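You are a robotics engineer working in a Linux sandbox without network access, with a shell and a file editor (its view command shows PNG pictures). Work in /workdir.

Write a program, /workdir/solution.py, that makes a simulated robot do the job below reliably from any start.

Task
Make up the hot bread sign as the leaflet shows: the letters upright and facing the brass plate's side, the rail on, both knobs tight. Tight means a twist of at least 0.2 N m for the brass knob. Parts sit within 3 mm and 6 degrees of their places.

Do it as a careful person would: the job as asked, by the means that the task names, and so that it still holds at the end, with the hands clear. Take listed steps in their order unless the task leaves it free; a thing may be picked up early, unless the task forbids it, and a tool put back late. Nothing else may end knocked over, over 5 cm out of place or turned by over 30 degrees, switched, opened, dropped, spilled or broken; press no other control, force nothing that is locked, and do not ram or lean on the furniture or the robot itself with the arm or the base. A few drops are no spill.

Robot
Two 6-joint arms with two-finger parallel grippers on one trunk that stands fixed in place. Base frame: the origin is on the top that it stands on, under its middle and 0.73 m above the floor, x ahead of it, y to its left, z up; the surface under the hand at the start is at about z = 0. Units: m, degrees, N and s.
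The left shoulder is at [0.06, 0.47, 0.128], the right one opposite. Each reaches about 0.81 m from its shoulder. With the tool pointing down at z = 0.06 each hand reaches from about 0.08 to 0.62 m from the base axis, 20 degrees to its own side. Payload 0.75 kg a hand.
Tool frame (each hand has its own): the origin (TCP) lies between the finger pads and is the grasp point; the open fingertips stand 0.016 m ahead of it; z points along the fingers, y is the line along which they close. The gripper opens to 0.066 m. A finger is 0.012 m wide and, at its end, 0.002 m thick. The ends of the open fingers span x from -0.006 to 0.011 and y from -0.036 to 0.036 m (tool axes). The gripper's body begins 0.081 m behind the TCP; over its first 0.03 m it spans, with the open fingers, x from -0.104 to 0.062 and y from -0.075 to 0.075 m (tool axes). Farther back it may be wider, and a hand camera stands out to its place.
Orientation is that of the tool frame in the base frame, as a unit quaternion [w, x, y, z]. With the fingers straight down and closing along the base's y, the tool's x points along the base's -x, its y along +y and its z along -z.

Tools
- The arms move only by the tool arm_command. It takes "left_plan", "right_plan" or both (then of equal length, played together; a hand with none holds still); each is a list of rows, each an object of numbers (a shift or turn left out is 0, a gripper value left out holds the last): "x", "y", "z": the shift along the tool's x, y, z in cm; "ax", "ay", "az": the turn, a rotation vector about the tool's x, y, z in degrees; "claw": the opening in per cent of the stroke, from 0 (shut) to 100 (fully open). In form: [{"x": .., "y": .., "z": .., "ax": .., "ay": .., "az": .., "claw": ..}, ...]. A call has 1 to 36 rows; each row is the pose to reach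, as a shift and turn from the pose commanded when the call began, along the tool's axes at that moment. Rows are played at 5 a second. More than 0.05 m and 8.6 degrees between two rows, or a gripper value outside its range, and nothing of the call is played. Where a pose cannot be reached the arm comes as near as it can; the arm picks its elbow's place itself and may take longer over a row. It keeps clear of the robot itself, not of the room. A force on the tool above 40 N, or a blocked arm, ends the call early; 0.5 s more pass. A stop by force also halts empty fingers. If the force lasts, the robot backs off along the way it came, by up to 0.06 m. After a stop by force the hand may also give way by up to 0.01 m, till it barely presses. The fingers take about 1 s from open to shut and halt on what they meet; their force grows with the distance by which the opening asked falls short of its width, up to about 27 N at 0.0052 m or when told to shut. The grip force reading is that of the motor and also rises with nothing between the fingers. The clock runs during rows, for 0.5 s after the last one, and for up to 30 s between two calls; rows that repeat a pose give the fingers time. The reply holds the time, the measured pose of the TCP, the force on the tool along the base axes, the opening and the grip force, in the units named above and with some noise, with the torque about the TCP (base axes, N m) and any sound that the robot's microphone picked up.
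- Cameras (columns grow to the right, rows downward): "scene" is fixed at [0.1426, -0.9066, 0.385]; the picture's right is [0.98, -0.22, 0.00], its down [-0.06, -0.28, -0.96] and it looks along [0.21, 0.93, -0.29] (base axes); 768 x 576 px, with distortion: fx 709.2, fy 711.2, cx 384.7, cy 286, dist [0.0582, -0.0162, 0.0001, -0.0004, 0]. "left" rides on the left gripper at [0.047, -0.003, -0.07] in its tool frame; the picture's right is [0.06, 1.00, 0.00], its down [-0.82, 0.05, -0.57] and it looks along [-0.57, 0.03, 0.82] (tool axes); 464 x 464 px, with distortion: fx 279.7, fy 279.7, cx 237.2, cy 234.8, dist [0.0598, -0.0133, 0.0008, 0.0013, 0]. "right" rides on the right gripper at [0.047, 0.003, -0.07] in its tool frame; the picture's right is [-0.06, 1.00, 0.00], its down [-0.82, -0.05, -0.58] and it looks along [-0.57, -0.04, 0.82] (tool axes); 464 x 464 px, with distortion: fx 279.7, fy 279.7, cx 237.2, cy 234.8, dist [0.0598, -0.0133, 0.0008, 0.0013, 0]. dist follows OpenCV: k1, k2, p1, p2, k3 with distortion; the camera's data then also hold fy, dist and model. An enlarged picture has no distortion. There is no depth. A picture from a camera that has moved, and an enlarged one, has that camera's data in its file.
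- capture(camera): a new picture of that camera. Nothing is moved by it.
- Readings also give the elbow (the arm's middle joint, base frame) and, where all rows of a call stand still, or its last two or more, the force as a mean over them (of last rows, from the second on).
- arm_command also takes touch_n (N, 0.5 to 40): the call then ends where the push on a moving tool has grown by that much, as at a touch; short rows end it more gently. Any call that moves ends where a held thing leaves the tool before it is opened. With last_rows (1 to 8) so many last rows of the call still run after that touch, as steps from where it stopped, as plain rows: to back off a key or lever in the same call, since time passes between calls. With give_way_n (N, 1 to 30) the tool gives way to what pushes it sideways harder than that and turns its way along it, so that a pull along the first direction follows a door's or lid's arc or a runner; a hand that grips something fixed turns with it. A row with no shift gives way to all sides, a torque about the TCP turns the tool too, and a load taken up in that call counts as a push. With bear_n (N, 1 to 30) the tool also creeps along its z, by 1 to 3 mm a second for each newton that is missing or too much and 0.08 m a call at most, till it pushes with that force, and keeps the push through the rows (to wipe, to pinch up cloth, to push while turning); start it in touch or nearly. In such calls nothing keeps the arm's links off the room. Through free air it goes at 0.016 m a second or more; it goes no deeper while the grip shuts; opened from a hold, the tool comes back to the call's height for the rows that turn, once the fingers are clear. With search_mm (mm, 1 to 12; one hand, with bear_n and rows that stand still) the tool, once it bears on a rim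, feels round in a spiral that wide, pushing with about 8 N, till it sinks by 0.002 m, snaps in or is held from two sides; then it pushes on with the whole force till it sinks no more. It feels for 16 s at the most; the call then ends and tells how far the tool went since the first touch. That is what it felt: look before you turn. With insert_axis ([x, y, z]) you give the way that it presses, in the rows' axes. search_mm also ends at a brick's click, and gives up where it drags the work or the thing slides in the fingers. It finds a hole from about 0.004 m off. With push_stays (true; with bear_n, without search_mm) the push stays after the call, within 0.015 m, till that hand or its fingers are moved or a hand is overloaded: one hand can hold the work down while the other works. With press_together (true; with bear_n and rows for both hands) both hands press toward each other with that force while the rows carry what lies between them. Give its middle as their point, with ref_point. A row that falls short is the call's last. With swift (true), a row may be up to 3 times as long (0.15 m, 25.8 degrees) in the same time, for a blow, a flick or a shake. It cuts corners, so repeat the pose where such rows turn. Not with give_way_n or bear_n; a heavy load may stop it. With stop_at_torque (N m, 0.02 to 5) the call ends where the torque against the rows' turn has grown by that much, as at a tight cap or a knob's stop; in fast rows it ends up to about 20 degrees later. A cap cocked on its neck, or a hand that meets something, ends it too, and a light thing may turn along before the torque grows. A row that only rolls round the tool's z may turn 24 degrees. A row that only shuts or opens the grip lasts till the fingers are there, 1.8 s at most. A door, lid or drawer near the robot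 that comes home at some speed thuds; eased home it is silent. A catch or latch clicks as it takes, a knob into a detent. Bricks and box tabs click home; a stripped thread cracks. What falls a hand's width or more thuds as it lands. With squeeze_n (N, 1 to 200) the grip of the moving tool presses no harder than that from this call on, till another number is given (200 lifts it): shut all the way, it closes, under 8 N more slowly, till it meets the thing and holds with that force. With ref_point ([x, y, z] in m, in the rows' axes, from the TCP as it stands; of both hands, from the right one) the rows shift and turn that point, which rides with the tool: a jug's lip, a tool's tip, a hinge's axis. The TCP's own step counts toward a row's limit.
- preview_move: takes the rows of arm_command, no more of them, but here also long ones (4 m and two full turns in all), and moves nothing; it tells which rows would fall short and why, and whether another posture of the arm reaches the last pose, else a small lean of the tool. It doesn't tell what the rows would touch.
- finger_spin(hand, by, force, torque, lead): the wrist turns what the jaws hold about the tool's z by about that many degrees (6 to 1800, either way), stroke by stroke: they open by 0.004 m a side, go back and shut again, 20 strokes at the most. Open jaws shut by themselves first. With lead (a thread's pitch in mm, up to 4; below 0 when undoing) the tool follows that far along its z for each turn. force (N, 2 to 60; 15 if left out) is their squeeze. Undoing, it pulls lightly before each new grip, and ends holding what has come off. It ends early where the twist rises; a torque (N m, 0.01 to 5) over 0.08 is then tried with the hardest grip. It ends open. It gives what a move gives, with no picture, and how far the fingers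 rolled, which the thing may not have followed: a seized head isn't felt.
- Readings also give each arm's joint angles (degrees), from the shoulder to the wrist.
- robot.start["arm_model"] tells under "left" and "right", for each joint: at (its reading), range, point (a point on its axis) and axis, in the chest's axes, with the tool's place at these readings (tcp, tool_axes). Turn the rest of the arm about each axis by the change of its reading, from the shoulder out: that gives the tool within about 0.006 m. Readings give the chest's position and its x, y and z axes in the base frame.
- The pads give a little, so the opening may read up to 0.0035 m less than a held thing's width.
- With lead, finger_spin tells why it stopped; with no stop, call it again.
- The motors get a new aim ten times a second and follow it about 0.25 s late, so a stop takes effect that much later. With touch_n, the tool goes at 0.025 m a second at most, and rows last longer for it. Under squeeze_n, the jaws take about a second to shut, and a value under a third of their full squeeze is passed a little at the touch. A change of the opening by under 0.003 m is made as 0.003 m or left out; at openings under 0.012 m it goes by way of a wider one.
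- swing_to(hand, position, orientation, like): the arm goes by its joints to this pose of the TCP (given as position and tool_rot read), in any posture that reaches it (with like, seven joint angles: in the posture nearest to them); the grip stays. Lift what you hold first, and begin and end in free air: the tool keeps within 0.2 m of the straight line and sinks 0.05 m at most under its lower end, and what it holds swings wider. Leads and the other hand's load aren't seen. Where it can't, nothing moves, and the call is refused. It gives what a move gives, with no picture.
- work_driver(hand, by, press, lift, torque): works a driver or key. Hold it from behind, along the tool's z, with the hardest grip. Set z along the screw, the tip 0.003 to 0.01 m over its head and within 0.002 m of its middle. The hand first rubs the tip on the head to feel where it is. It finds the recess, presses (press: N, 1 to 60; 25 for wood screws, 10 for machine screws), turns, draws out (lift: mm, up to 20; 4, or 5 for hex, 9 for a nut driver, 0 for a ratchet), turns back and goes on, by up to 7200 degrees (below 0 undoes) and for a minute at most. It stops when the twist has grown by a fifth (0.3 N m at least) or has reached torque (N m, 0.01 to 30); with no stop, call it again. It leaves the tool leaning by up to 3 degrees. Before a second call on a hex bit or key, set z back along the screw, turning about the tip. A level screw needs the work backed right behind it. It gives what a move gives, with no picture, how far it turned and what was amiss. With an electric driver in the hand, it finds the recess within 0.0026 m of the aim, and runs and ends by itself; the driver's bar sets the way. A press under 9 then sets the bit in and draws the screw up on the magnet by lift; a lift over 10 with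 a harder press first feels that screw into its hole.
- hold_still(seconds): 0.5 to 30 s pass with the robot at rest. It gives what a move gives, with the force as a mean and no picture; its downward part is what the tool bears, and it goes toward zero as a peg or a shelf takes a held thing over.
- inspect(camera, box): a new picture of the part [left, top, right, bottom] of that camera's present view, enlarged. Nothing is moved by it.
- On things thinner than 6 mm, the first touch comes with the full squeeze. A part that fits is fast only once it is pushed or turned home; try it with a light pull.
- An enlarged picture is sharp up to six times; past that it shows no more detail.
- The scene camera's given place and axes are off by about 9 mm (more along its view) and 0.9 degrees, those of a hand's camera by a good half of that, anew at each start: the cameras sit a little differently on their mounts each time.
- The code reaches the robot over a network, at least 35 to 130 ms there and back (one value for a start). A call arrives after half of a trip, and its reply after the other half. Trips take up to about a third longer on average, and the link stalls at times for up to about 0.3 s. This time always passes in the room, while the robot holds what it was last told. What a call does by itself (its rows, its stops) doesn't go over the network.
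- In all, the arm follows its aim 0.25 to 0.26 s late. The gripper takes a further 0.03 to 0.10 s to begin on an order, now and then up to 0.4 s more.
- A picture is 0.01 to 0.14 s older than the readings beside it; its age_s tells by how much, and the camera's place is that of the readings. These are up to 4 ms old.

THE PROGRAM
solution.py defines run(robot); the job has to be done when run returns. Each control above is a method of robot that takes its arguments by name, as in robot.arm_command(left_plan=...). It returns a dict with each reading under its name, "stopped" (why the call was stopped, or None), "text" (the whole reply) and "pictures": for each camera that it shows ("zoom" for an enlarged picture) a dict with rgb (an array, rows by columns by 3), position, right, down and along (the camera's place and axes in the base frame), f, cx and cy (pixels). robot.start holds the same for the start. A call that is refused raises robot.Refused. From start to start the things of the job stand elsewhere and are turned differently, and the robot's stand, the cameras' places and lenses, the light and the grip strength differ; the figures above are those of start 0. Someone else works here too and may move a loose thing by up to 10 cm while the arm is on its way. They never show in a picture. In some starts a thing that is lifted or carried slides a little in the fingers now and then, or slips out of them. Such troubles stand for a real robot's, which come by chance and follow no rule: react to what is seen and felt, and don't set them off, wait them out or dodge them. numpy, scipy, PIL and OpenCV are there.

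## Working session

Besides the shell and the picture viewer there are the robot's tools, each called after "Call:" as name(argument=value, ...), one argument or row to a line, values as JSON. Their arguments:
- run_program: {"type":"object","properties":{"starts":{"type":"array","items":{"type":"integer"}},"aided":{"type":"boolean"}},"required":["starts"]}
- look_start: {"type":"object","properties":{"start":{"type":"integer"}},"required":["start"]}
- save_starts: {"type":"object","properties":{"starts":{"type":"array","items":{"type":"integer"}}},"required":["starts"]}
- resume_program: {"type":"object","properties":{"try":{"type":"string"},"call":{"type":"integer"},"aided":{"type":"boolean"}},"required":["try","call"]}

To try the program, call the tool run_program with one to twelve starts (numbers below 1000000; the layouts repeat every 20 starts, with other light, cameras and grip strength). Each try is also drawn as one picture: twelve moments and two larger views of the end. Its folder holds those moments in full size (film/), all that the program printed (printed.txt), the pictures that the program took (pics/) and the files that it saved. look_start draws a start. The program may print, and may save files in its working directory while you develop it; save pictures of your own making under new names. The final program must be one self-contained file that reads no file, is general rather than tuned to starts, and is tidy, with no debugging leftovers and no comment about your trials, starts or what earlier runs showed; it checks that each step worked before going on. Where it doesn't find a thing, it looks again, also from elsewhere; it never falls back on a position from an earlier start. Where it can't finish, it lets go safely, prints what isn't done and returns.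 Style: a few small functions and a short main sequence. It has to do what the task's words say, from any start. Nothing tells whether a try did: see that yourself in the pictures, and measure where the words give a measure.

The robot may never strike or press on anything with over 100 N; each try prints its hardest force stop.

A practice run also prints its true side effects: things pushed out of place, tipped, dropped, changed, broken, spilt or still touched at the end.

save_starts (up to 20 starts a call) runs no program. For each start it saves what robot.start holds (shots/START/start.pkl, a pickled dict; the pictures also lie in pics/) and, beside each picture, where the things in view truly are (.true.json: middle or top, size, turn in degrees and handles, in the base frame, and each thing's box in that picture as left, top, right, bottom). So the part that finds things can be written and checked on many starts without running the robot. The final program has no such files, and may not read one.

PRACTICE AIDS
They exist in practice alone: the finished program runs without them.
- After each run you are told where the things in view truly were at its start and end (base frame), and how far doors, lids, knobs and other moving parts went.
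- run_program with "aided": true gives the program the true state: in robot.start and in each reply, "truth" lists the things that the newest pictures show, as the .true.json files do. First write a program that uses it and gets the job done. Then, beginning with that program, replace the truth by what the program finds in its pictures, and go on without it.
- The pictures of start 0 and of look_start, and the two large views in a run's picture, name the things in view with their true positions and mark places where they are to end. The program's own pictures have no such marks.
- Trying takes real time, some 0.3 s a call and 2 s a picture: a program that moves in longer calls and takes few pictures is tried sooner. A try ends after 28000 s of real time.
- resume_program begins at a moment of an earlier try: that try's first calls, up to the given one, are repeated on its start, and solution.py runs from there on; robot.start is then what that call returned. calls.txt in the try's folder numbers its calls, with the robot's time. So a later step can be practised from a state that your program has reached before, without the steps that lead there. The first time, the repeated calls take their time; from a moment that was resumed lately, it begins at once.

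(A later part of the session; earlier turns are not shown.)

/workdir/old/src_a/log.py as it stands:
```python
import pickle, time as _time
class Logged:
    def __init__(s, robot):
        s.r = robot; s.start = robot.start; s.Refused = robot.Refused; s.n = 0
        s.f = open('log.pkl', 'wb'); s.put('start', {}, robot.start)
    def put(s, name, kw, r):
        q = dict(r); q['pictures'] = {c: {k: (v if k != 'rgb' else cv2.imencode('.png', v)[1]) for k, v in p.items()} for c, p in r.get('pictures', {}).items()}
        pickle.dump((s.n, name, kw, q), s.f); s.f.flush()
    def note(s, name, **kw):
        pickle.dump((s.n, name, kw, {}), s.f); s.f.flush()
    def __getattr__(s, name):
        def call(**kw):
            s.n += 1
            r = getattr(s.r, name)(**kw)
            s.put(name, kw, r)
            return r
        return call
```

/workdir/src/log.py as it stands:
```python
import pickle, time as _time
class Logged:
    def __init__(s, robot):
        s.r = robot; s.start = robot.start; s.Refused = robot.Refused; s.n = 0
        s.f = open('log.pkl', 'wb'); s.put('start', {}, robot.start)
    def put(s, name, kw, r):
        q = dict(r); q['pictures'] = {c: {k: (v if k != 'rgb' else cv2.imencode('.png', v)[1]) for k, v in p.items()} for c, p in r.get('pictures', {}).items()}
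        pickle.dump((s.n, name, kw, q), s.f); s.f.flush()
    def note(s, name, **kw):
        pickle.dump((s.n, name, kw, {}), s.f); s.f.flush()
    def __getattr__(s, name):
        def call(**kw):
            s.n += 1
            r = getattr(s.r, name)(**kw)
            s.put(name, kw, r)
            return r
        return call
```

Call:
run_program(
  starts=[60,62,67,68,73,75,78,79,70,74,90,94],
  aided=true,
)

```text
start 60: the program ran to its end; ended at 149 s after 67 calls; force stops 0; side effects: none; picture: runs/017_start60/film.png
truly, at the start (base frame, m): sign base middle [0.291, 0.0, 0.048], turned -84.0 degrees; letter e tile middle [0.231, 0.373, 0.035], turned -67.0 degrees; letter q tile middle [0.249, 0.33, 0.035], turned -67.0 degrees; letter t tile middle [0.286, 0.396, 0.055], turned -67.0 degrees; letter n tile middle [0.304, 0.354, 0.055], turned -67.0 degrees; letter u tile middle [0.227, -0.301, 0.035], turned -85.0 degrees; letter p tile middle [0.23, -0.347, 0.035], turned -85.0 degrees; letter o tile middle [0.286, -0.296, 0.055], turned -85.0 degrees; letter e tile middle [0.29, -0.342, 0.055], turned -85.0 degrees; accented letter a tile middle [0.294, -0.388, 0.055], turned -85.0 degrees; sign rail middle [0.438, -0.004, 0.026], turned -89.0 degrees; brass knob middle [0.512, 0.215, 0.013], turned -165.0 degrees; brass knob middle [0.52, -0.388, 0.013], turned -123.0 degrees; letter r tile middle [0.234, -0.393, 0.035], turned -85.0 degrees; letter block middle [0.261, -0.345, 0.018], turned -85.0 degrees; letter f tile middle [0.322, 0.311, 0.055], turned -67.0 degrees
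truly, at the end (base frame, m): sign base middle [0.291, 0.0, 0.048], turned -84.0 degrees; letter e tile middle [0.231, 0.373, 0.035], turned -67.0 degrees; letter q tile middle [0.249, 0.33, 0.035], turned -67.0 degrees; letter t tile middle [0.286, 0.396, 0.055], turned -67.0 degrees; letter n tile middle [0.304, 0.354, 0.055], turned -67.0 degrees; letter u tile middle [0.227, -0.301, 0.035], turned -85.0 degrees; letter p tile middle [0.23, -0.347, 0.035], turned -85.0 degrees; letter o tile middle [0.286, -0.296, 0.055], turned -85.0 degrees; letter e tile middle [0.29, -0.342, 0.055], turned -85.0 degrees; accented letter a tile middle [0.294, -0.388, 0.055], turned -85.0 degrees; sign rail middle [0.438, -0.004, 0.026], turned -89.0 degrees; brass knob middle [0.512, 0.215, 0.013], turned -165.0 degrees; brass knob middle [0.52, -0.388, 0.013], turned -123.0 degrees; letter r tile middle [0.234, -0.393, 0.035], turned -85.0 degrees; letter block middle [0.261, -0.345, 0.018], turned -85.0 degrees; letter f tile middle [0.322, 0.311, 0.055], turned -67.0 degrees
[ WARN:0@105.619] global loadsave.cpp:1063 imwrite_ Unsupported depth image for selected encoder is fallbacked to CV_8U.

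start 62: the program ran to its end; ended at 201 s after 95 calls; force stops 0; side effects: none; picture: runs/017_start62/film.png
truly, at the start (base frame, m): sign base middle [0.25, 0.021, 0.048], turned 73.0 degrees; letter e tile middle [0.307, 0.442, 0.035], turned -79.0 degrees; letter q tile middle [0.316, 0.397, 0.035], turned -79.0 degrees; letter t tile middle [0.366, 0.453, 0.055], turned -79.0 degrees; letter n tile middle [0.375, 0.408, 0.055], turned -79.0 degrees; letter u tile middle [0.376, -0.314, 0.035], turned -53.0 degrees; letter p tile middle [0.403, -0.351, 0.035], turned -53.0 degrees; letter o tile middle [0.424, -0.279, 0.055], turned -53.0 degrees; letter e tile middle [0.451, -0.316, 0.055], turned -53.0 degrees; accented letter a tile middle [0.479, -0.353, 0.055], turned -53.0 degrees; sign rail middle [0.417, 0.07, 0.026], turned -88.0 degrees; brass knob middle [0.497, 0.157, 0.013], turned 89.0 degrees; brass knob middle [0.185, -0.422, 0.013], turned 96.0 degrees; rail rest middle [0.417, 0.07, 0.009], turned -88.0 degrees; letter r tile middle [0.431, -0.388, 0.035], turned -53.0 degrees; letter block middle [0.428, -0.333, 0.018], turned -53.0 degrees
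truly, at the end (base frame, m): sign base middle [0.25, 0.021, 0.048], turned 73.0 degrees; letter e tile middle [0.307, 0.442, 0.035], turned -79.0 degrees; letter q tile middle [0.316, 0.397, 0.035], turned -79.0 degrees; letter t tile middle [0.366, 0.453, 0.055], turned -79.0 degrees; letter n tile middle [0.375, 0.408, 0.055], turned -79.0 degrees; letter u tile middle [0.376, -0.314, 0.035], turned -53.0 degrees; letter p tile middle [0.403, -0.351, 0.035], turned -53.0 degrees; letter o tile middle [0.424, -0.279, 0.055], turned -53.0 degrees; letter e tile middle [0.451, -0.316, 0.055], turned -53.0 degrees; accented letter a tile middle [0.479, -0.353, 0.055], turned -53.0 degrees; sign rail middle [0.417, 0.07, 0.026], turned -88.0 degrees; brass knob middle [0.497, 0.157, 0.013], turned 89.0 degrees; brass knob middle [0.185, -0.422, 0.013], turned 96.0 degrees; letter r tile middle [0.431, -0.388, 0.035], turned -53.0 degrees; letter block middle [0.428, -0.333, 0.018], turned -53.0 degrees; letter f tile middle [0.383, 0.363, 0.055], turned -79.0 degrees
[ WARN:0@146.219] global loadsave.cpp:1063 imwrite_ Unsupported depth image for selected encoder is fallbacked to CV_8U.

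start 67: the program ran to its end; ended at 146 s after 67 calls; force stops 0; side effects: none; picture: runs/017_start67/film.png
truly, at the start (base frame, m): sign base middle [0.191, 0.096, 0.048], turned -85.0 degrees; letter e tile middle [0.223, 0.487, 0.035], turned -93.0 degrees; letter q tile middle [0.22, 0.441, 0.035], turned -93.0 degrees; letter t tile middle [0.283, 0.483, 0.055], turned -93.0 degrees; letter n tile middle [0.28, 0.437, 0.055], turned -93.0 degrees; letter u tile middle [0.199, -0.216, 0.035], turned -67.0 degrees; letter p tile middle [0.217, -0.258, 0.035], turned -67.0 degrees; letter o tile middle [0.254, -0.193, 0.055], turned -67.0 degrees; letter e tile middle [0.272, -0.235, 0.055], turned -67.0 degrees; accented letter a tile middle [0.29, -0.277, 0.055], turned -67.0 degrees; sign rail middle [0.311, 0.1, 0.026], turned -85.0 degrees; brass knob middle [0.516, 0.432, 0.013], turned 16.0 degrees; brass knob middle [0.454, -0.234, 0.013], turned 153.0 degrees; rail rest middle [0.311, 0.1, 0.009], turned -85.0 degrees; letter block middle [0.245, -0.246, 0.018], turned -67.0 degrees; letter r tile middle [0.235, -0.301, 0.035], turned -67.0 degrees
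truly, at the end (base frame, m): sign base middle [0.191, 0.096, 0.048], turned -85.0 degrees; letter e tile middle [0.223, 0.487, 0.035], turned -93.0 degrees; letter q tile middle [0.22, 0.441, 0.035], turned -93.0 degrees; letter t tile middle [0.283, 0.483, 0.055], turned -93.0 degrees; letter n tile middle [0.28, 0.437, 0.055], turned -93.0 degrees; letter u tile middle [0.199, -0.216, 0.035], turned -67.0 degrees; letter p tile middle [0.217, -0.258, 0.035], turned -67.0 degrees; letter o tile middle [0.254, -0.193, 0.055], turned -67.0 degrees; letter e tile middle [0.272, -0.235, 0.055], turned -67.0 degrees; accented letter a tile middle [0.29, -0.277, 0.055], turned -67.0 degrees; sign rail middle [0.311, 0.1, 0.026], turned -85.0 degrees; brass knob middle [0.516, 0.432, 0.013], turned 16.0 degrees; brass knob middle [0.454, -0.234, 0.013], turned 153.0 degrees; letter r tile middle [0.235, -0.301, 0.035], turned -67.0 degrees; letter block middle [0.245, -0.246, 0.018], turned -67.0 degrees; letter f tile middle [0.277, 0.391, 0.055], turned -93.0 degrees
[ WARN:0@111.437] global loadsave.cpp:1063 imwrite_ Unsupported depth image for selected encoder is fallbacked to CV_8U.

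start 68: the program ran to its end; ended at 139 s after 65 calls; force stops 0; side effects: none; picture: runs/017_start68/film.png
truly, at the start (base frame, m): sign base middle [0.237, 0.119, 0.048], turned -89.0 degrees; letter q tile middle [0.286, 0.481, 0.035], turned -58.0 degrees; letter t tile middle [0.312, 0.552, 0.055], turned -58.0 degrees; letter n tile middle [0.337, 0.513, 0.055], turned -58.0 degrees; letter u tile middle [0.202, -0.217, 0.035], turned -70.0 degrees; letter p tile middle [0.218, -0.26, 0.035], turned -70.0 degrees; letter o tile middle [0.259, -0.197, 0.055], turned -70.0 degrees; letter e tile middle [0.274, -0.24, 0.055], turned -70.0 degrees; accented letter a tile middle [0.29, -0.283, 0.055], turned -70.0 degrees; sign rail middle [0.388, 0.097, 0.026], turned -78.0 degrees; brass knob middle [0.47, 0.432, 0.013], turned 132.0 degrees; brass knob middle [0.475, -0.168, 0.013], turned -105.0 degrees; rail rest middle [0.376, 0.112, 0.009], turned -97.0 degrees; letter block middle [0.247, -0.25, 0.018], turned -70.0 degrees; leaflet middle [0.599, 0.114, 0.133], turned -93.0 degrees; letter r tile middle [0.234, -0.304, 0.035], turned -70.0 degrees
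truly, at the end (base frame, m): sign base middle [0.237, 0.119, 0.048], turned -89.0 degrees; letter e tile middle [0.262, 0.52, 0.035], turned -58.0 degrees; letter q tile middle [0.286, 0.481, 0.035], turned -58.0 degrees; letter t tile middle [0.312, 0.552, 0.055], turned -58.0 degrees; letter n tile middle [0.337, 0.513, 0.055], turned -58.0 degrees; letter u tile middle [0.202, -0.217, 0.035], turned -70.0 degrees; letter p tile middle [0.218, -0.26, 0.035], turned -70.0 degrees; letter o tile middle [0.259, -0.197, 0.055], turned -70.0 degrees; letter e tile middle [0.274, -0.24, 0.055], turned -70.0 degrees; accented letter a tile middle [0.29, -0.283, 0.055], turned -70.0 degrees; sign rail middle [0.388, 0.097, 0.026], turned -78.0 degrees; brass knob middle [0.47, 0.432, 0.013], turned 132.0 degrees; brass knob middle [0.475, -0.168, 0.013], turned -105.0 degrees; letter r tile middle [0.234, -0.304, 0.035], turned -70.0 degrees; letter block middle [0.247, -0.25, 0.018], turned -70.0 degrees; letter f tile middle [0.362, 0.474, 0.055], turned -58.0 degrees
[ WARN:0@102.192] global loadsave.cpp:1063 imwrite_ Unsupported depth image for selected encoder is fallbacked to CV_8U.

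start 73: the program ran to its end; ended at 155 s after 69 calls; force stops 0; side effects: none; picture: runs/017_start73/film.png
truly, at the start (base frame, m): sign base middle [0.271, -0.029, 0.048], turned -96.0 degrees; letter e tile middle [0.243, 0.362, 0.035], turned -75.0 degrees; letter q tile middle [0.255, 0.318, 0.035], turned -75.0 degrees; letter t tile middle [0.301, 0.378, 0.055], turned -75.0 degrees; letter n tile middle [0.313, 0.334, 0.055], turned -75.0 degrees; letter u tile middle [0.254, -0.306, 0.035], turned -86.0 degrees; letter p tile middle [0.258, -0.352, 0.035], turned -86.0 degrees; letter o tile middle [0.314, -0.301, 0.055], turned -86.0 degrees; letter e tile middle [0.318, -0.347, 0.055], turned -86.0 degrees; accented letter a tile middle [0.321, -0.393, 0.055], turned -86.0 degrees; sign rail middle [0.478, -0.026, 0.026], turned -91.0 degrees; brass knob middle [0.552, 0.267, 0.013], turned -41.0 degrees; brass knob middle [0.407, -0.187, 0.013], turned -156.0 degrees; rail rest middle [0.455, 0.0, 0.009], turned -96.0 degrees; letter f tile middle [0.325, 0.289, 0.055], turned -75.0 degrees; letter a tile middle [0.267, 0.273, 0.035], turned -75.0 degrees
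truly, at the end (base frame, m): sign base middle [0.271, -0.029, 0.048], turned -96.0 degrees; letter e tile middle [0.243, 0.362, 0.035], turned -75.0 degrees; letter q tile middle [0.255, 0.318, 0.035], turned -75.0 degrees; letter t tile middle [0.301, 0.378, 0.055], turned -75.0 degrees; letter n tile middle [0.313, 0.334, 0.055], turned -75.0 degrees; letter u tile middle [0.254, -0.306, 0.035], turned -86.0 degrees; letter p tile middle [0.258, -0.352, 0.035], turned -86.0 degrees; letter o tile middle [0.314, -0.301, 0.055], turned -86.0 degrees; letter e tile middle [0.318, -0.347, 0.055], turned -86.0 degrees; accented letter a tile middle [0.321, -0.393, 0.055], turned -86.0 degrees; sign rail middle [0.478, -0.026, 0.026], turned -91.0 degrees; brass knob middle [0.552, 0.267, 0.013], turned -41.0 degrees; brass knob middle [0.407, -0.187, 0.013], turned -156.0 degrees; letter r tile middle [0.261, -0.397, 0.035], turned -86.0 degrees; letter block middle [0.288, -0.349, 0.018], turned -86.0 degrees; letter f tile middle [0.325, 0.289, 0.055], turned -75.0 degrees
[ WARN:0@112.874] global loadsave.cpp:1063 imwrite_ Unsupported depth image for selected encoder is fallbacked to CV_8U.

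start 75: the program ran to its end; ended at 157 s after 69 calls; force stops 0; side effects: none; picture: runs/017_start75/film.png
truly, at the start (base frame, m): sign base middle [0.256, -0.005, 0.048], turned -94.0 degrees; letter e tile middle [0.202, 0.439, 0.035], turned -105.0 degrees; letter q tile middle [0.19, 0.395, 0.035], turned -105.0 degrees; letter t tile middle [0.26, 0.423, 0.055], turned -105.0 degrees; letter n tile middle [0.248, 0.379, 0.055], turned -105.0 degrees; letter u tile middle [0.194, -0.322, 0.035], turned -69.0 degrees; letter p tile middle [0.211, -0.364, 0.035], turned -69.0 degrees; letter o tile middle [0.25, -0.3, 0.055], turned -69.0 degrees; letter e tile middle [0.267, -0.342, 0.055], turned -69.0 degrees; accented letter a tile middle [0.284, -0.385, 0.055], turned -69.0 degrees; sign rail middle [0.405, -0.036, 0.026], turned -90.0 degrees; brass knob middle [0.547, 0.297, 0.013], turned -4.0 degrees; brass knob middle [0.47, -0.346, 0.013], turned -41.0 degrees; letter block middle [0.239, -0.353, 0.018], turned -69.0 degrees; letter r tile middle [0.228, -0.407, 0.035], turned -69.0 degrees; letter block middle [0.219, 0.387, 0.018], turned -105.0 degrees
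truly, at the end (base frame, m): sign base middle [0.256, -0.005, 0.048], turned -94.0 degrees; letter e tile middle [0.202, 0.439, 0.035], turned -105.0 degrees; letter q tile middle [0.19, 0.395, 0.035], turned -105.0 degrees; letter t tile middle [0.26, 0.423, 0.055], turned -105.0 degrees; letter n tile middle [0.248, 0.379, 0.055], turned -105.0 degrees; letter u tile middle [0.194, -0.322, 0.035], turned -69.0 degrees; letter p tile middle [0.211, -0.364, 0.035], turned -69.0 degrees; letter o tile middle [0.25, -0.3, 0.055], turned -69.0 degrees; letter e tile middle [0.267, -0.342, 0.055], turned -69.0 degrees; accented letter a tile middle [0.284, -0.385, 0.055], turned -69.0 degrees; sign rail middle [0.405, -0.036, 0.026], turned -90.0 degrees; brass knob middle [0.547, 0.297, 0.013], turned -4.0 degrees; brass knob middle [0.47, -0.346, 0.013], turned -41.0 degrees; letter r tile middle [0.228, -0.407, 0.035], turned -69.0 degrees; letter block middle [0.239, -0.353, 0.018], turned -69.0 degrees; letter f tile middle [0.235, 0.334, 0.055], turned -105.0 degrees
[ WARN:0@110.176] global loadsave.cpp:1063 imwrite_ Unsupported depth image for selected encoder is fallbacked to CV_8U.

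start 78: the program ran to its end; ended at 208 s after 97 calls; force stops 0; side effects: none; picture: runs/017_start78/film.png
truly, at the start (base frame, m): sign base middle [0.273, -0.004, 0.048], turned -85.0 degrees; letter e tile middle [0.295, 0.387, 0.035], turned -72.0 degrees; letter q tile middle [0.309, 0.344, 0.035], turned -72.0 degrees; letter t tile middle [0.352, 0.406, 0.055], turned -72.0 degrees; letter n tile middle [0.366, 0.362, 0.055], turned -72.0 degrees; letter u tile middle [0.337, -0.298, 0.035], turned -124.0 degrees; letter p tile middle [0.311, -0.336, 0.035], turned -124.0 degrees; letter o tile middle [0.386, -0.331, 0.055], turned -124.0 degrees; letter e tile middle [0.361, -0.369, 0.055], turned -124.0 degrees; accented letter a tile middle [0.335, -0.408, 0.055], turned -124.0 degrees; sign rail middle [0.158, -0.037, 0.008], turned -91.0 degrees; brass knob middle [0.538, 0.304, 0.013], turned 4.0 degrees; brass knob middle [0.394, -0.18, 0.013], turned -7.0 degrees; rail rest middle [0.38, 0.02, 0.009], turned -90.0 degrees; letter r tile middle [0.285, -0.374, 0.035], turned -124.0 degrees; leaflet middle [0.596, 0.037, 0.133], turned -86.0 degrees
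truly, at the end (base frame, m): sign base middle [0.273, -0.004, 0.048], turned -85.0 degrees; letter e tile middle [0.295, 0.387, 0.035], turned -72.0 degrees; letter q tile middle [0.309, 0.344, 0.035], turned -72.0 degrees; letter t tile middle [0.352, 0.406, 0.055], turned -72.0 degrees; letter n tile middle [0.366, 0.362, 0.055], turned -72.0 degrees; letter u tile middle [0.337, -0.298, 0.035], turned -124.0 degrees; letter p tile middle [0.311, -0.336, 0.035], turned -124.0 degrees; letter o tile middle [0.386, -0.331, 0.055], turned -124.0 degrees; letter e tile middle [0.361, -0.369, 0.055], turned -124.0 degrees; accented letter a tile middle [0.335, -0.408, 0.055], turned -124.0 degrees; sign rail middle [0.158, -0.037, 0.008], turned -91.0 degrees; brass knob middle [0.538, 0.304, 0.013], turned 4.0 degrees; brass knob middle [0.394, -0.18, 0.013], turned -7.0 degrees; letter r tile middle [0.285, -0.374, 0.035], turned -124.0 degrees; letter block middle [0.336, -0.353, 0.018], turned -124.0 degrees; letter f tile middle [0.381, 0.319, 0.055], turned -72.0 degrees
[ WARN:0@155.834] global loadsave.cpp:1063 imwrite_ Unsupported depth image for selected encoder is fallbacked to CV_8U.

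start 79: the program ran to its end; ended at 167 s after 77 calls; force stops 0; side effects: none; picture: runs/017_start79/film.png
truly, at the start (base frame, m): sign base middle [0.245, 0.0, 0.048], turned -79.0 degrees; letter e tile middle [0.16, 0.351, 0.035], turned -62.0 degrees; letter q tile middle [0.182, 0.31, 0.035], turned -62.0 degrees; letter t tile middle [0.213, 0.379, 0.055], turned -62.0 degrees; letter n tile middle [0.235, 0.339, 0.055], turned -62.0 degrees; letter u tile middle [0.283, -0.285, 0.035], turned -113.0 degrees; letter p tile middle [0.265, -0.327, 0.035], turned -113.0 degrees; letter o tile middle [0.338, -0.309, 0.055], turned -113.0 degrees; letter e tile middle [0.32, -0.351, 0.055], turned -113.0 degrees; accented letter a tile middle [0.301, -0.393, 0.055], turned -113.0 degrees; sign rail middle [0.464, 0.093, 0.008], turned -91.0 degrees; brass knob middle [0.428, 0.36, 0.013], turned 173.0 degrees; brass knob middle [0.415, -0.288, 0.013], turned -138.0 degrees; letter r tile middle [0.246, -0.369, 0.035], turned -113.0 degrees; letter block middle [0.293, -0.339, 0.018], turned -113.0 degrees; letter f tile middle [0.257, 0.298, 0.055], turned -62.0 degrees
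truly, at the end (base frame, m): sign base middle [0.245, 0.0, 0.048], turned -79.0 degrees; letter e tile middle [0.16, 0.351, 0.035], turned -62.0 degrees; letter q tile middle [0.182, 0.31, 0.035], turned -62.0 degrees; letter t tile middle [0.213, 0.379, 0.055], turned -62.0 degrees; letter n tile middle [0.235, 0.339, 0.055], turned -62.0 degrees; letter u tile middle [0.283, -0.285, 0.035], turned -113.0 degrees; letter p tile middle [0.265, -0.327, 0.035], turned -113.0 degrees; letter o tile middle [0.338, -0.309, 0.055], turned -113.0 degrees; letter e tile middle [0.32, -0.351, 0.055], turned -113.0 degrees; accented letter a tile middle [0.301, -0.393, 0.055], turned -113.0 degrees; sign rail middle [0.464, 0.093, 0.008], turned -91.0 degrees; brass knob middle [0.428, 0.36, 0.013], turned 173.0 degrees; brass knob middle [0.415, -0.288, 0.013], turned -138.0 degrees; letter r tile middle [0.246, -0.369, 0.035], turned -113.0 degrees; letter block middle [0.293, -0.339, 0.018], turned -113.0 degrees; letter f tile middle [0.257, 0.298, 0.055], turned -62.0 degrees
[ WARN:0@121.312] global loadsave.cpp:1063 imwrite_ Unsupported depth image for selected encoder is fallbacked to CV_8U.

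start 70: the program ran to its end; ended at 204 s after 93 calls; force stops 0; side effects: none; picture: runs/017_start70/film.png
truly, at the start (base frame, m): sign base middle [0.21, 0.089, 0.048], turned 85.0 degrees; letter e tile middle [0.231, 0.483, 0.035], turned -106.0 degrees; letter q tile middle [0.219, 0.439, 0.035], turned -106.0 degrees; letter t tile middle [0.289, 0.467, 0.055], turned -106.0 degrees; letter n tile middle [0.276, 0.423, 0.055], turned -106.0 degrees; letter u tile middle [0.107, -0.211, 0.035], turned -103.0 degrees; letter p tile middle [0.097, -0.256, 0.035], turned -103.0 degrees; letter o tile middle [0.165, -0.225, 0.055], turned -103.0 degrees; letter e tile middle [0.155, -0.27, 0.055], turned -103.0 degrees; accented letter a tile middle [0.145, -0.315, 0.055], turned -103.0 degrees; sign rail middle [0.415, 0.058, 0.013], turned -95.0 degrees; brass knob middle [0.368, 0.38, 0.013], turned -139.0 degrees; rail rest middle [0.346, 0.068, 0.009], turned -89.0 degrees; leaflet middle [0.555, 0.131, 0.133], turned -88.0 degrees; letter block middle [0.126, -0.263, 0.018], turned -103.0 degrees; letter f tile middle [0.264, 0.378, 0.055], turned -106.0 degrees
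truly, at the end (base frame, m): sign base middle [0.21, 0.089, 0.048], turned 85.0 degrees; letter e tile middle [0.231, 0.483, 0.035], turned -106.0 degrees; letter q tile middle [0.219, 0.439, 0.035], turned -106.0 degrees; letter t tile middle [0.289, 0.467, 0.055], turned -106.0 degrees; letter n tile middle [0.276, 0.423, 0.055], turned -106.0 degrees; letter u tile middle [0.107, -0.211, 0.035], turned -103.0 degrees; letter p tile middle [0.097, -0.256, 0.035], turned -103.0 degrees; letter o tile middle [0.165, -0.225, 0.055], turned -103.0 degrees; letter e tile middle [0.155, -0.27, 0.055], turned -103.0 degrees; accented letter a tile middle [0.145, -0.315, 0.055], turned -103.0 degrees; sign rail middle [0.415, 0.058, 0.013], turned -95.0 degrees; brass knob middle [0.368, 0.38, 0.013], turned -139.0 degrees; brass knob middle [0.253, -0.33, 0.013], turned 149.0 degrees; letter r tile middle [0.086, -0.301, 0.035], turned -103.0 degrees; letter block middle [0.126, -0.263, 0.018], turned -103.0 degrees; letter f tile middle [0.264, 0.378, 0.055], turned -106.0 degrees
[ WARN:0@155.913] global loadsave.cpp:1063 imwrite_ Unsupported depth image for selected encoder is fallbacked to CV_8U.

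start 74: the program ran to its end; ended at 156 s after 69 calls; force stops 0; side effects: none; picture: runs/017_start74/film.png
truly, at the start (base frame, m): sign base middle [0.293, -0.024, 0.048], turned -90.0 degrees; letter e tile middle [0.256, 0.34, 0.035], turned -55.0 degrees; letter q tile middle [0.283, 0.302, 0.035], turned -55.0 degrees; letter t tile middle [0.305, 0.374, 0.055], turned -55.0 degrees; letter n tile middle [0.332, 0.337, 0.055], turned -55.0 degrees; letter u tile middle [0.226, -0.368, 0.035], turned -86.0 degrees; letter p tile middle [0.23, -0.414, 0.035], turned -86.0 degrees; letter o tile middle [0.286, -0.364, 0.055], turned -86.0 degrees; letter e tile middle [0.29, -0.41, 0.055], turned -86.0 degrees; accented letter a tile middle [0.293, -0.456, 0.055], turned -86.0 degrees; sign rail middle [0.509, 0.044, 0.008], turned -91.0 degrees; brass knob middle [0.573, 0.262, 0.013], turned 131.0 degrees; brass knob middle [0.365, -0.111, 0.013], turned -90.0 degrees; letter f tile middle [0.358, 0.299, 0.055], turned -55.0 degrees; letter block middle [0.308, 0.32, 0.018], turned -55.0 degrees; letter a tile middle [0.309, 0.265, 0.035], turned -55.0 degrees
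truly, at the end (base frame, m): sign base middle [0.293, -0.024, 0.048], turned -90.0 degrees; letter e tile middle [0.256, 0.34, 0.035], turned -55.0 degrees; letter q tile middle [0.283, 0.302, 0.035], turned -55.0 degrees; letter t tile middle [0.305, 0.374, 0.055], turned -55.0 degrees; letter n tile middle [0.332, 0.337, 0.055], turned -55.0 degrees; letter u tile middle [0.226, -0.368, 0.035], turned -86.0 degrees; letter p tile middle [0.23, -0.414, 0.035], turned -86.0 degrees; letter o tile middle [0.286, -0.364, 0.055], turned -86.0 degrees; letter e tile middle [0.29, -0.41, 0.055], turned -86.0 degrees; accented letter a tile middle [0.293, -0.456, 0.055], turned -86.0 degrees; sign rail middle [0.509, 0.044, 0.008], turned -91.0 degrees; brass knob middle [0.573, 0.262, 0.013], turned 131.0 degrees; brass knob middle [0.365, -0.111, 0.013], turned -90.0 degrees; letter r tile middle [0.233, -0.46, 0.035], turned -86.0 degrees; letter block middle [0.26, -0.412, 0.018], turned -86.0 degrees; letter f tile middle [0.358, 0.299, 0.055], turned -55.0 degrees
[ WARN:0@116.411] global loadsave.cpp:1063 imwrite_ Unsupported depth image for selected encoder is fallbacked to CV_8U.

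start 90: the program ran to its end; ended at 201 s after 93 calls; force stops 0; side effects: none; picture: runs/017_start90/film.png
truly, at the start (base frame, m): sign base middle [0.21, 0.089, 0.048], turned 85.0 degrees; letter e tile middle [0.231, 0.483, 0.035], turned -106.0 degrees; letter q tile middle [0.219, 0.439, 0.035], turned -106.0 degrees; letter t tile middle [0.289, 0.467, 0.055], turned -106.0 degrees; letter n tile middle [0.276, 0.423, 0.055], turned -106.0 degrees; letter u tile middle [0.107, -0.211, 0.035], turned -103.0 degrees; letter p tile middle [0.097, -0.256, 0.035], turned -103.0 degrees; letter o tile middle [0.165, -0.225, 0.055], turned -103.0 degrees; letter e tile middle [0.155, -0.27, 0.055], turned -103.0 degrees; accented letter a tile middle [0.145, -0.315, 0.055], turned -103.0 degrees; sign rail middle [0.415, 0.058, 0.013], turned -95.0 degrees; brass knob middle [0.368, 0.38, 0.013], turned -139.0 degrees; brass knob middle [0.253, -0.33, 0.013], turned 149.0 degrees; rail rest middle [0.346, 0.068, 0.009], turned -89.0 degrees; leaflet middle [0.555, 0.131, 0.133], turned -88.0 degrees; letter block middle [0.126, -0.263, 0.018], turned -103.0 degrees
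truly, at the end (base frame, m): sign base middle [0.21, 0.089, 0.048], turned 85.0 degrees; letter e tile middle [0.231, 0.483, 0.035], turned -106.0 degrees; letter q tile middle [0.219, 0.439, 0.035], turned -106.0 degrees; letter t tile middle [0.289, 0.467, 0.055], turned -106.0 degrees; letter n tile middle [0.276, 0.423, 0.055], turned -106.0 degrees; letter u tile middle [0.107, -0.211, 0.035], turned -103.0 degrees; letter p tile middle [0.097, -0.256, 0.035], turned -103.0 degrees; letter o tile middle [0.165, -0.225, 0.055], turned -103.0 degrees; letter e tile middle [0.155, -0.27, 0.055], turned -103.0 degrees; accented letter a tile middle [0.145, -0.315, 0.055], turned -103.0 degrees; sign rail middle [0.415, 0.058, 0.013], turned -95.0 degrees; brass knob middle [0.368, 0.38, 0.013], turned -139.0 degrees; brass knob middle [0.253, -0.33, 0.013], turned 149.0 degrees; letter r tile middle [0.086, -0.301, 0.035], turned -103.0 degrees; letter block middle [0.126, -0.263, 0.018], turned -103.0 degrees; letter f tile middle [0.264, 0.378, 0.055], turned -106.0 degrees
[ WARN:0@150.936] global loadsave.cpp:1063 imwrite_ Unsupported depth image for selected encoder is fallbacked to CV_8U.

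start 94: the program ran to its end; ended at 226 s after 97 calls; force stops 0; side effects: none; picture: runs/017_start94/film.png
truly, at the start (base frame, m): sign base middle [0.293, -0.025, 0.048], turned -90.0 degrees; letter e tile middle [0.256, 0.34, 0.035], turned -55.0 degrees; letter q tile middle [0.283, 0.302, 0.035], turned -55.0 degrees; letter t tile middle [0.305, 0.374, 0.055], turned -55.0 degrees; letter n tile middle [0.332, 0.337, 0.055], turned -55.0 degrees; letter u tile middle [0.226, -0.369, 0.035], turned -86.0 degrees; letter p tile middle [0.23, -0.414, 0.035], turned -86.0 degrees; letter o tile middle [0.286, -0.364, 0.055], turned -86.0 degrees; letter e tile middle [0.29, -0.41, 0.055], turned -86.0 degrees; accented letter a tile middle [0.293, -0.456, 0.055], turned -86.0 degrees; sign rail middle [0.509, 0.044, 0.008], turned -91.0 degrees; brass knob middle [0.573, 0.262, 0.013], turned 131.0 degrees; brass knob middle [0.365, -0.111, 0.013], turned -90.0 degrees; letter block middle [0.26, -0.412, 0.018], turned -86.0 degrees; letter r tile middle [0.233, -0.46, 0.035], turned -86.0 degrees; letter f tile middle [0.358, 0.299, 0.055], turned -55.0 degrees
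truly, at the end (base frame, m): sign base middle [0.293, -0.025, 0.048], turned -90.0 degrees; letter e tile middle [0.256, 0.34, 0.035], turned -55.0 degrees; letter q tile middle [0.283, 0.302, 0.035], turned -55.0 degrees; letter t tile middle [0.305, 0.374, 0.055], turned -55.0 degrees; letter n tile middle [0.332, 0.337, 0.055], turned -55.0 degrees; letter u tile middle [0.226, -0.369, 0.035], turned -86.0 degrees; letter p tile middle [0.23, -0.414, 0.035], turned -86.0 degrees; letter o tile middle [0.286, -0.364, 0.055], turned -86.0 degrees; letter e tile middle [0.29, -0.41, 0.055], turned -86.0 degrees; accented letter a tile middle [0.293, -0.456, 0.055], turned -86.0 degrees; sign rail middle [0.509, 0.044, 0.008], turned -91.0 degrees; brass knob middle [0.573, 0.262, 0.013], turned 131.0 degrees; brass knob middle [0.365, -0.111, 0.013], turned -90.0 degrees; letter r tile middle [0.233, -0.46, 0.035], turned -86.0 degrees; letter block middle [0.26, -0.412, 0.018], turned -86.0 degrees; letter f tile middle [0.358, 0.299, 0.055], turned -55.0 degrees
[ WARN:0@159.485] global loadsave.cpp:1063 imwrite_ Unsupported depth image for selected encoder is fallbacked to CV_8U.
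```

```bash
cd /workdir && ls && wc -l src/*.py && cat build.sh && cat src/p1_math.py
```

```text
build.sh
crop.py
data.py
ed.py
geo.py
mock.py
mont.py
old
pics
replay.py
runs
shots
solution.py
src
start0
t_col.py
t_find.py
t_fingers.py
t_leaf.py
util.py
   73 src/dev.py
    1 src/e0.py
   37 src/e1.py
   16 src/e10.py
   18 src/e11.py
    8 src/e12.py
   39 src/e2.py
   48 src/e3.py
   20 src/e4.py
    7 src/e5.py
   46 src/e6.py
   36 src/e7.py
   17 src/e8.py
   16 src/e9.py
   76 src/kin.py
   17 src/log.py
   15 src/mv0.py
  196 src/p1_math.py
  249 src/p2_shapes.py
  187 src/p3_arm.py
  192 src/p4_world.py
  133 src/p5_plan.py
  141 src/p6_find.py
   40 src/seed.py
  109 src/vis0.py
 1737 total
#!/bin/bash
# build.sh [experiment]  -> dev solution.py ; build.sh final -> clean
cd /workdir
if [ "$1" = final ]; then cat src/p[0-9]_*.py > solution.py
else cat src/p[0-9]_*.py src/log.py ${1:+src/$1.py} src/dev.py > solution.py; fi
python3 -c "import solution"
"""Makes up the hot bread sign: nine letter tiles, the rail, two knobs.

The hand cameras fit the known outlines of the parts. One Kalman filter turns these fits into the
places of the parts and the errors of both arms, and every grip and every seat is steered by it.
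"""
from collections import namedtuple
from functools import lru_cache
from itertools import product

import cv2
import numpy as np
from scipy.optimize import linear_sum_assignment
from scipy.spatial import ConvexHull
from scipy.spatial.transform import Rotation

rad, deg, norm, inv = np.radians, np.degrees, np.linalg.norm, np.linalg.inv
MM = 0.001


class Trouble(Exception):
    """A step did not go as planned."""


# ---------------------------------------------------------------- poses

def pose(p=(0, 0, 0), r=(0, 0, 0)):
    T, r = np.eye(4), np.asarray(r, float)
    T[:3, :3] = r if r.ndim == 2 else cv2.Rodrigues(r)[0]
    T[:3, 3] = p
    return T


def shift(x=0.0, y=0.0, z=0.0):
    """A shift in mm."""
    return pose(np.array([x, y, z]) * MM)


def turn(x=0.0, y=0.0, z=0.0):
    """A turn in degrees."""
    return pose(r=rad([x, y, z]))


def apply(T, points):
    return np.asarray(points) @ T[:3, :3].T + T[:3, 3]


def rotvec(T):
    return Rotation.from_matrix(T[:3, :3]).as_rotvec()


def twist(x):
    """The pose reached by the small screw motion x (shift, then rotation vector)."""
    return pose(pose(r=x[3:] / 2)[:3, :3] @ x[:3], x[3:])


def untwist(T):
    r = rotvec(T)
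    return np.r_[pose(r=-r / 2)[:3, :3] @ T[:3, 3], r]


def between(A, B, part):
    D = inv(A) @ B
    return A @ pose(D[:3, 3] * part, rotvec(D) * part)


def adjoint(T):
    """Rewrites a screw motion from the frame T into the frame that T is given in."""
    R = T[:3, :3]
    return np.block([[R, np.cross(T[:3, 3], R.T).T], [np.zeros((3, 3)), R]])


def downward(x, y, z, yaw, tilt=0):
    """Tool pose with the fingers down and the camera looking toward yaw; tilt swings the fingers that way."""
    return shift(x, y, z) @ turn(z=yaw) @ turn(y=180 - tilt)


def heading(T):
    return deg(np.arctan2(T[1, 0], T[0, 0]))


def spread(mm, degrees):
    """Covariance of a pose from its standard deviations."""
    return np.diag(np.r_[np.broadcast_to(mm, 3) * MM, rad(np.broadcast_to(degrees, 3))] ** 2)


# ---------------------------------------------------------------- kinematics

SIDE = {"left": 1, "right": -1}
ELBOW, FOREARM, HAND = np.array([0.05955, 0, 0.3]), 0.3, 0.1997
UPPER, CRANK, STRETCH = norm(ELBOW), np.arctan2(ELBOW[0], ELBOW[2]), 0.602


def shoulder(side):
    return np.array([0.06, 0.47 * SIDE[side], 0.128])


def forward(side, q):
    return (pose(shoulder(side), (0, 0, q[0])) @ pose(r=(0, q[1], 0)) @ pose(ELBOW, (0, q[2], 0))
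            @ pose((FOREARM, 0, 0), (q[3], 0, 0)) @ pose(r=(0, q[4] + np.pi / 2, 0))
            @ pose((0, 0, HAND), (0, 0, q[5])))


def wrist(side, T):
    return T[:3, 3] - HAND * T[:3, 2] - shoulder(side)


def inverse(side, T, most=UPPER + FOREARM - 1e-6):
    """Joint angles for a tool pose; the wrist comes no farther from the shoulder than the most given."""
    w = wrist(side, T)
    d = np.clip(norm(w), 0.05, most)
    waist = np.arctan2(w[1], w[0])
    lean = np.arctan2(norm(w[:2]), w[2]) - np.arccos((UPPER**2 + d**2 - FOREARM**2) / (2 * UPPER * d)) - CRANK
    bend = np.arccos((d**2 - UPPER**2 - FOREARM**2) / (2 * UPPER * FOREARM)) + CRANK - np.pi / 2
    R = pose(r=(0, -lean - bend, 0)) @ pose(r=(0, 0, -waist)) @ T
    return np.array([waist, lean, bend, np.arctan2(R[1, 2], -R[2, 2]), np.arccos(np.clip(R[0, 2], -1, 1)),
                     np.arctan2(R[0, 1], -R[0, 0])])


def gravity(q):
    """Rough torque (N m) of the arm's own weight on each joint."""
    hand = 0.5 * (np.cos(q[1] + q[2]) * np.cos(q[4]) - np.sin(q[1] + q[2]) * np.sin(q[4]) * np.cos(q[3]))
    fore = 2.96 * np.cos(q[1] + q[2]) + hand
    return np.array([0, 5.6 * np.sin(q[1] + CRANK) + fore, fore, -0.5 * np.sin(q[3]) * np.sin(q[4]), hand, 0])


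# ---------------------------------------------------------------- estimation

class Unknown:
    """Six uncertain numbers: a pose, or one value for each joint."""

    def __init__(self, value):
        self.value = value

    def move(self, x):
        self.value = self.value @ twist(x) if self.value.ndim == 2 else self.value + x


class Belief:
    """Kalman filter over a changing set of unknowns."""

    def __init__(self):
        self.items, self.cov = [], np.zeros((0, 0))

    def rows(self, item):
        k = 6 * self.items.index(item)
        return slice(k, k + 6)

    def loosen(self, item, cov):
        if item not in self.items:
            self.items.append(item)
            self.cov = np.pad(self.cov, (0, 6))
        self.cov[self.rows(item), self.rows(item)] += cov

    def fix(self, item):
        if item in self.items:
            self.cov = np.delete(np.delete(self.cov, self.rows(item), 0), self.rows(item), 1)
            self.items.remove(item)

    def checkpoint(self):
        """Gives a function that brings the belief back to what it is now."""
        items, values, cov = list(self.items), [item.value for item in self.items], self.cov.copy()

        def undo():
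            self.items, self.cov = list(items), cov.copy()
            for item, value in zip(items, values):
                item.value = value

        return undo

    def fade(self, item, keep, cov):
        """Forgets a part of what is known about a small pose error."""
        item.value = twist(keep * untwist(item.value))
        self.cov[self.rows(item)] *= keep
        self.cov[:, self.rows(item)] *= keep
        self.loosen(item, (1 - keep**2) * cov)

    def slope(self, model):
        back, columns = inv(model()), []
        for item, x in product(self.items, np.eye(6) * 1e-5):
            kept = item.value
            item.move(x)
            D = model() @ back
            columns.append(np.r_[D[:3, 3], D[2, 1], D[0, 2], D[1, 0]] / 1e-5)
            item.value = kept
        return np.array(columns).T

    def correct(self, model, J, fitted, information):
        """Takes over a pose that was fitted with this belief as its prior."""
        S = J @ self.cov @ J.T + 1e-12 * np.eye(6)
        gain = self.cov @ J.T @ inv(S)
        for _ in range(3):
            x = gain @ untwist(fitted @ inv(model()))
            for item in self.items:
                item.move(x[self.rows(item)])
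        self.cov -= gain @ (S - inv(inv(S) + information)) @ gain.T
        self.cov = (self.cov + self.cov.T) / 2
```

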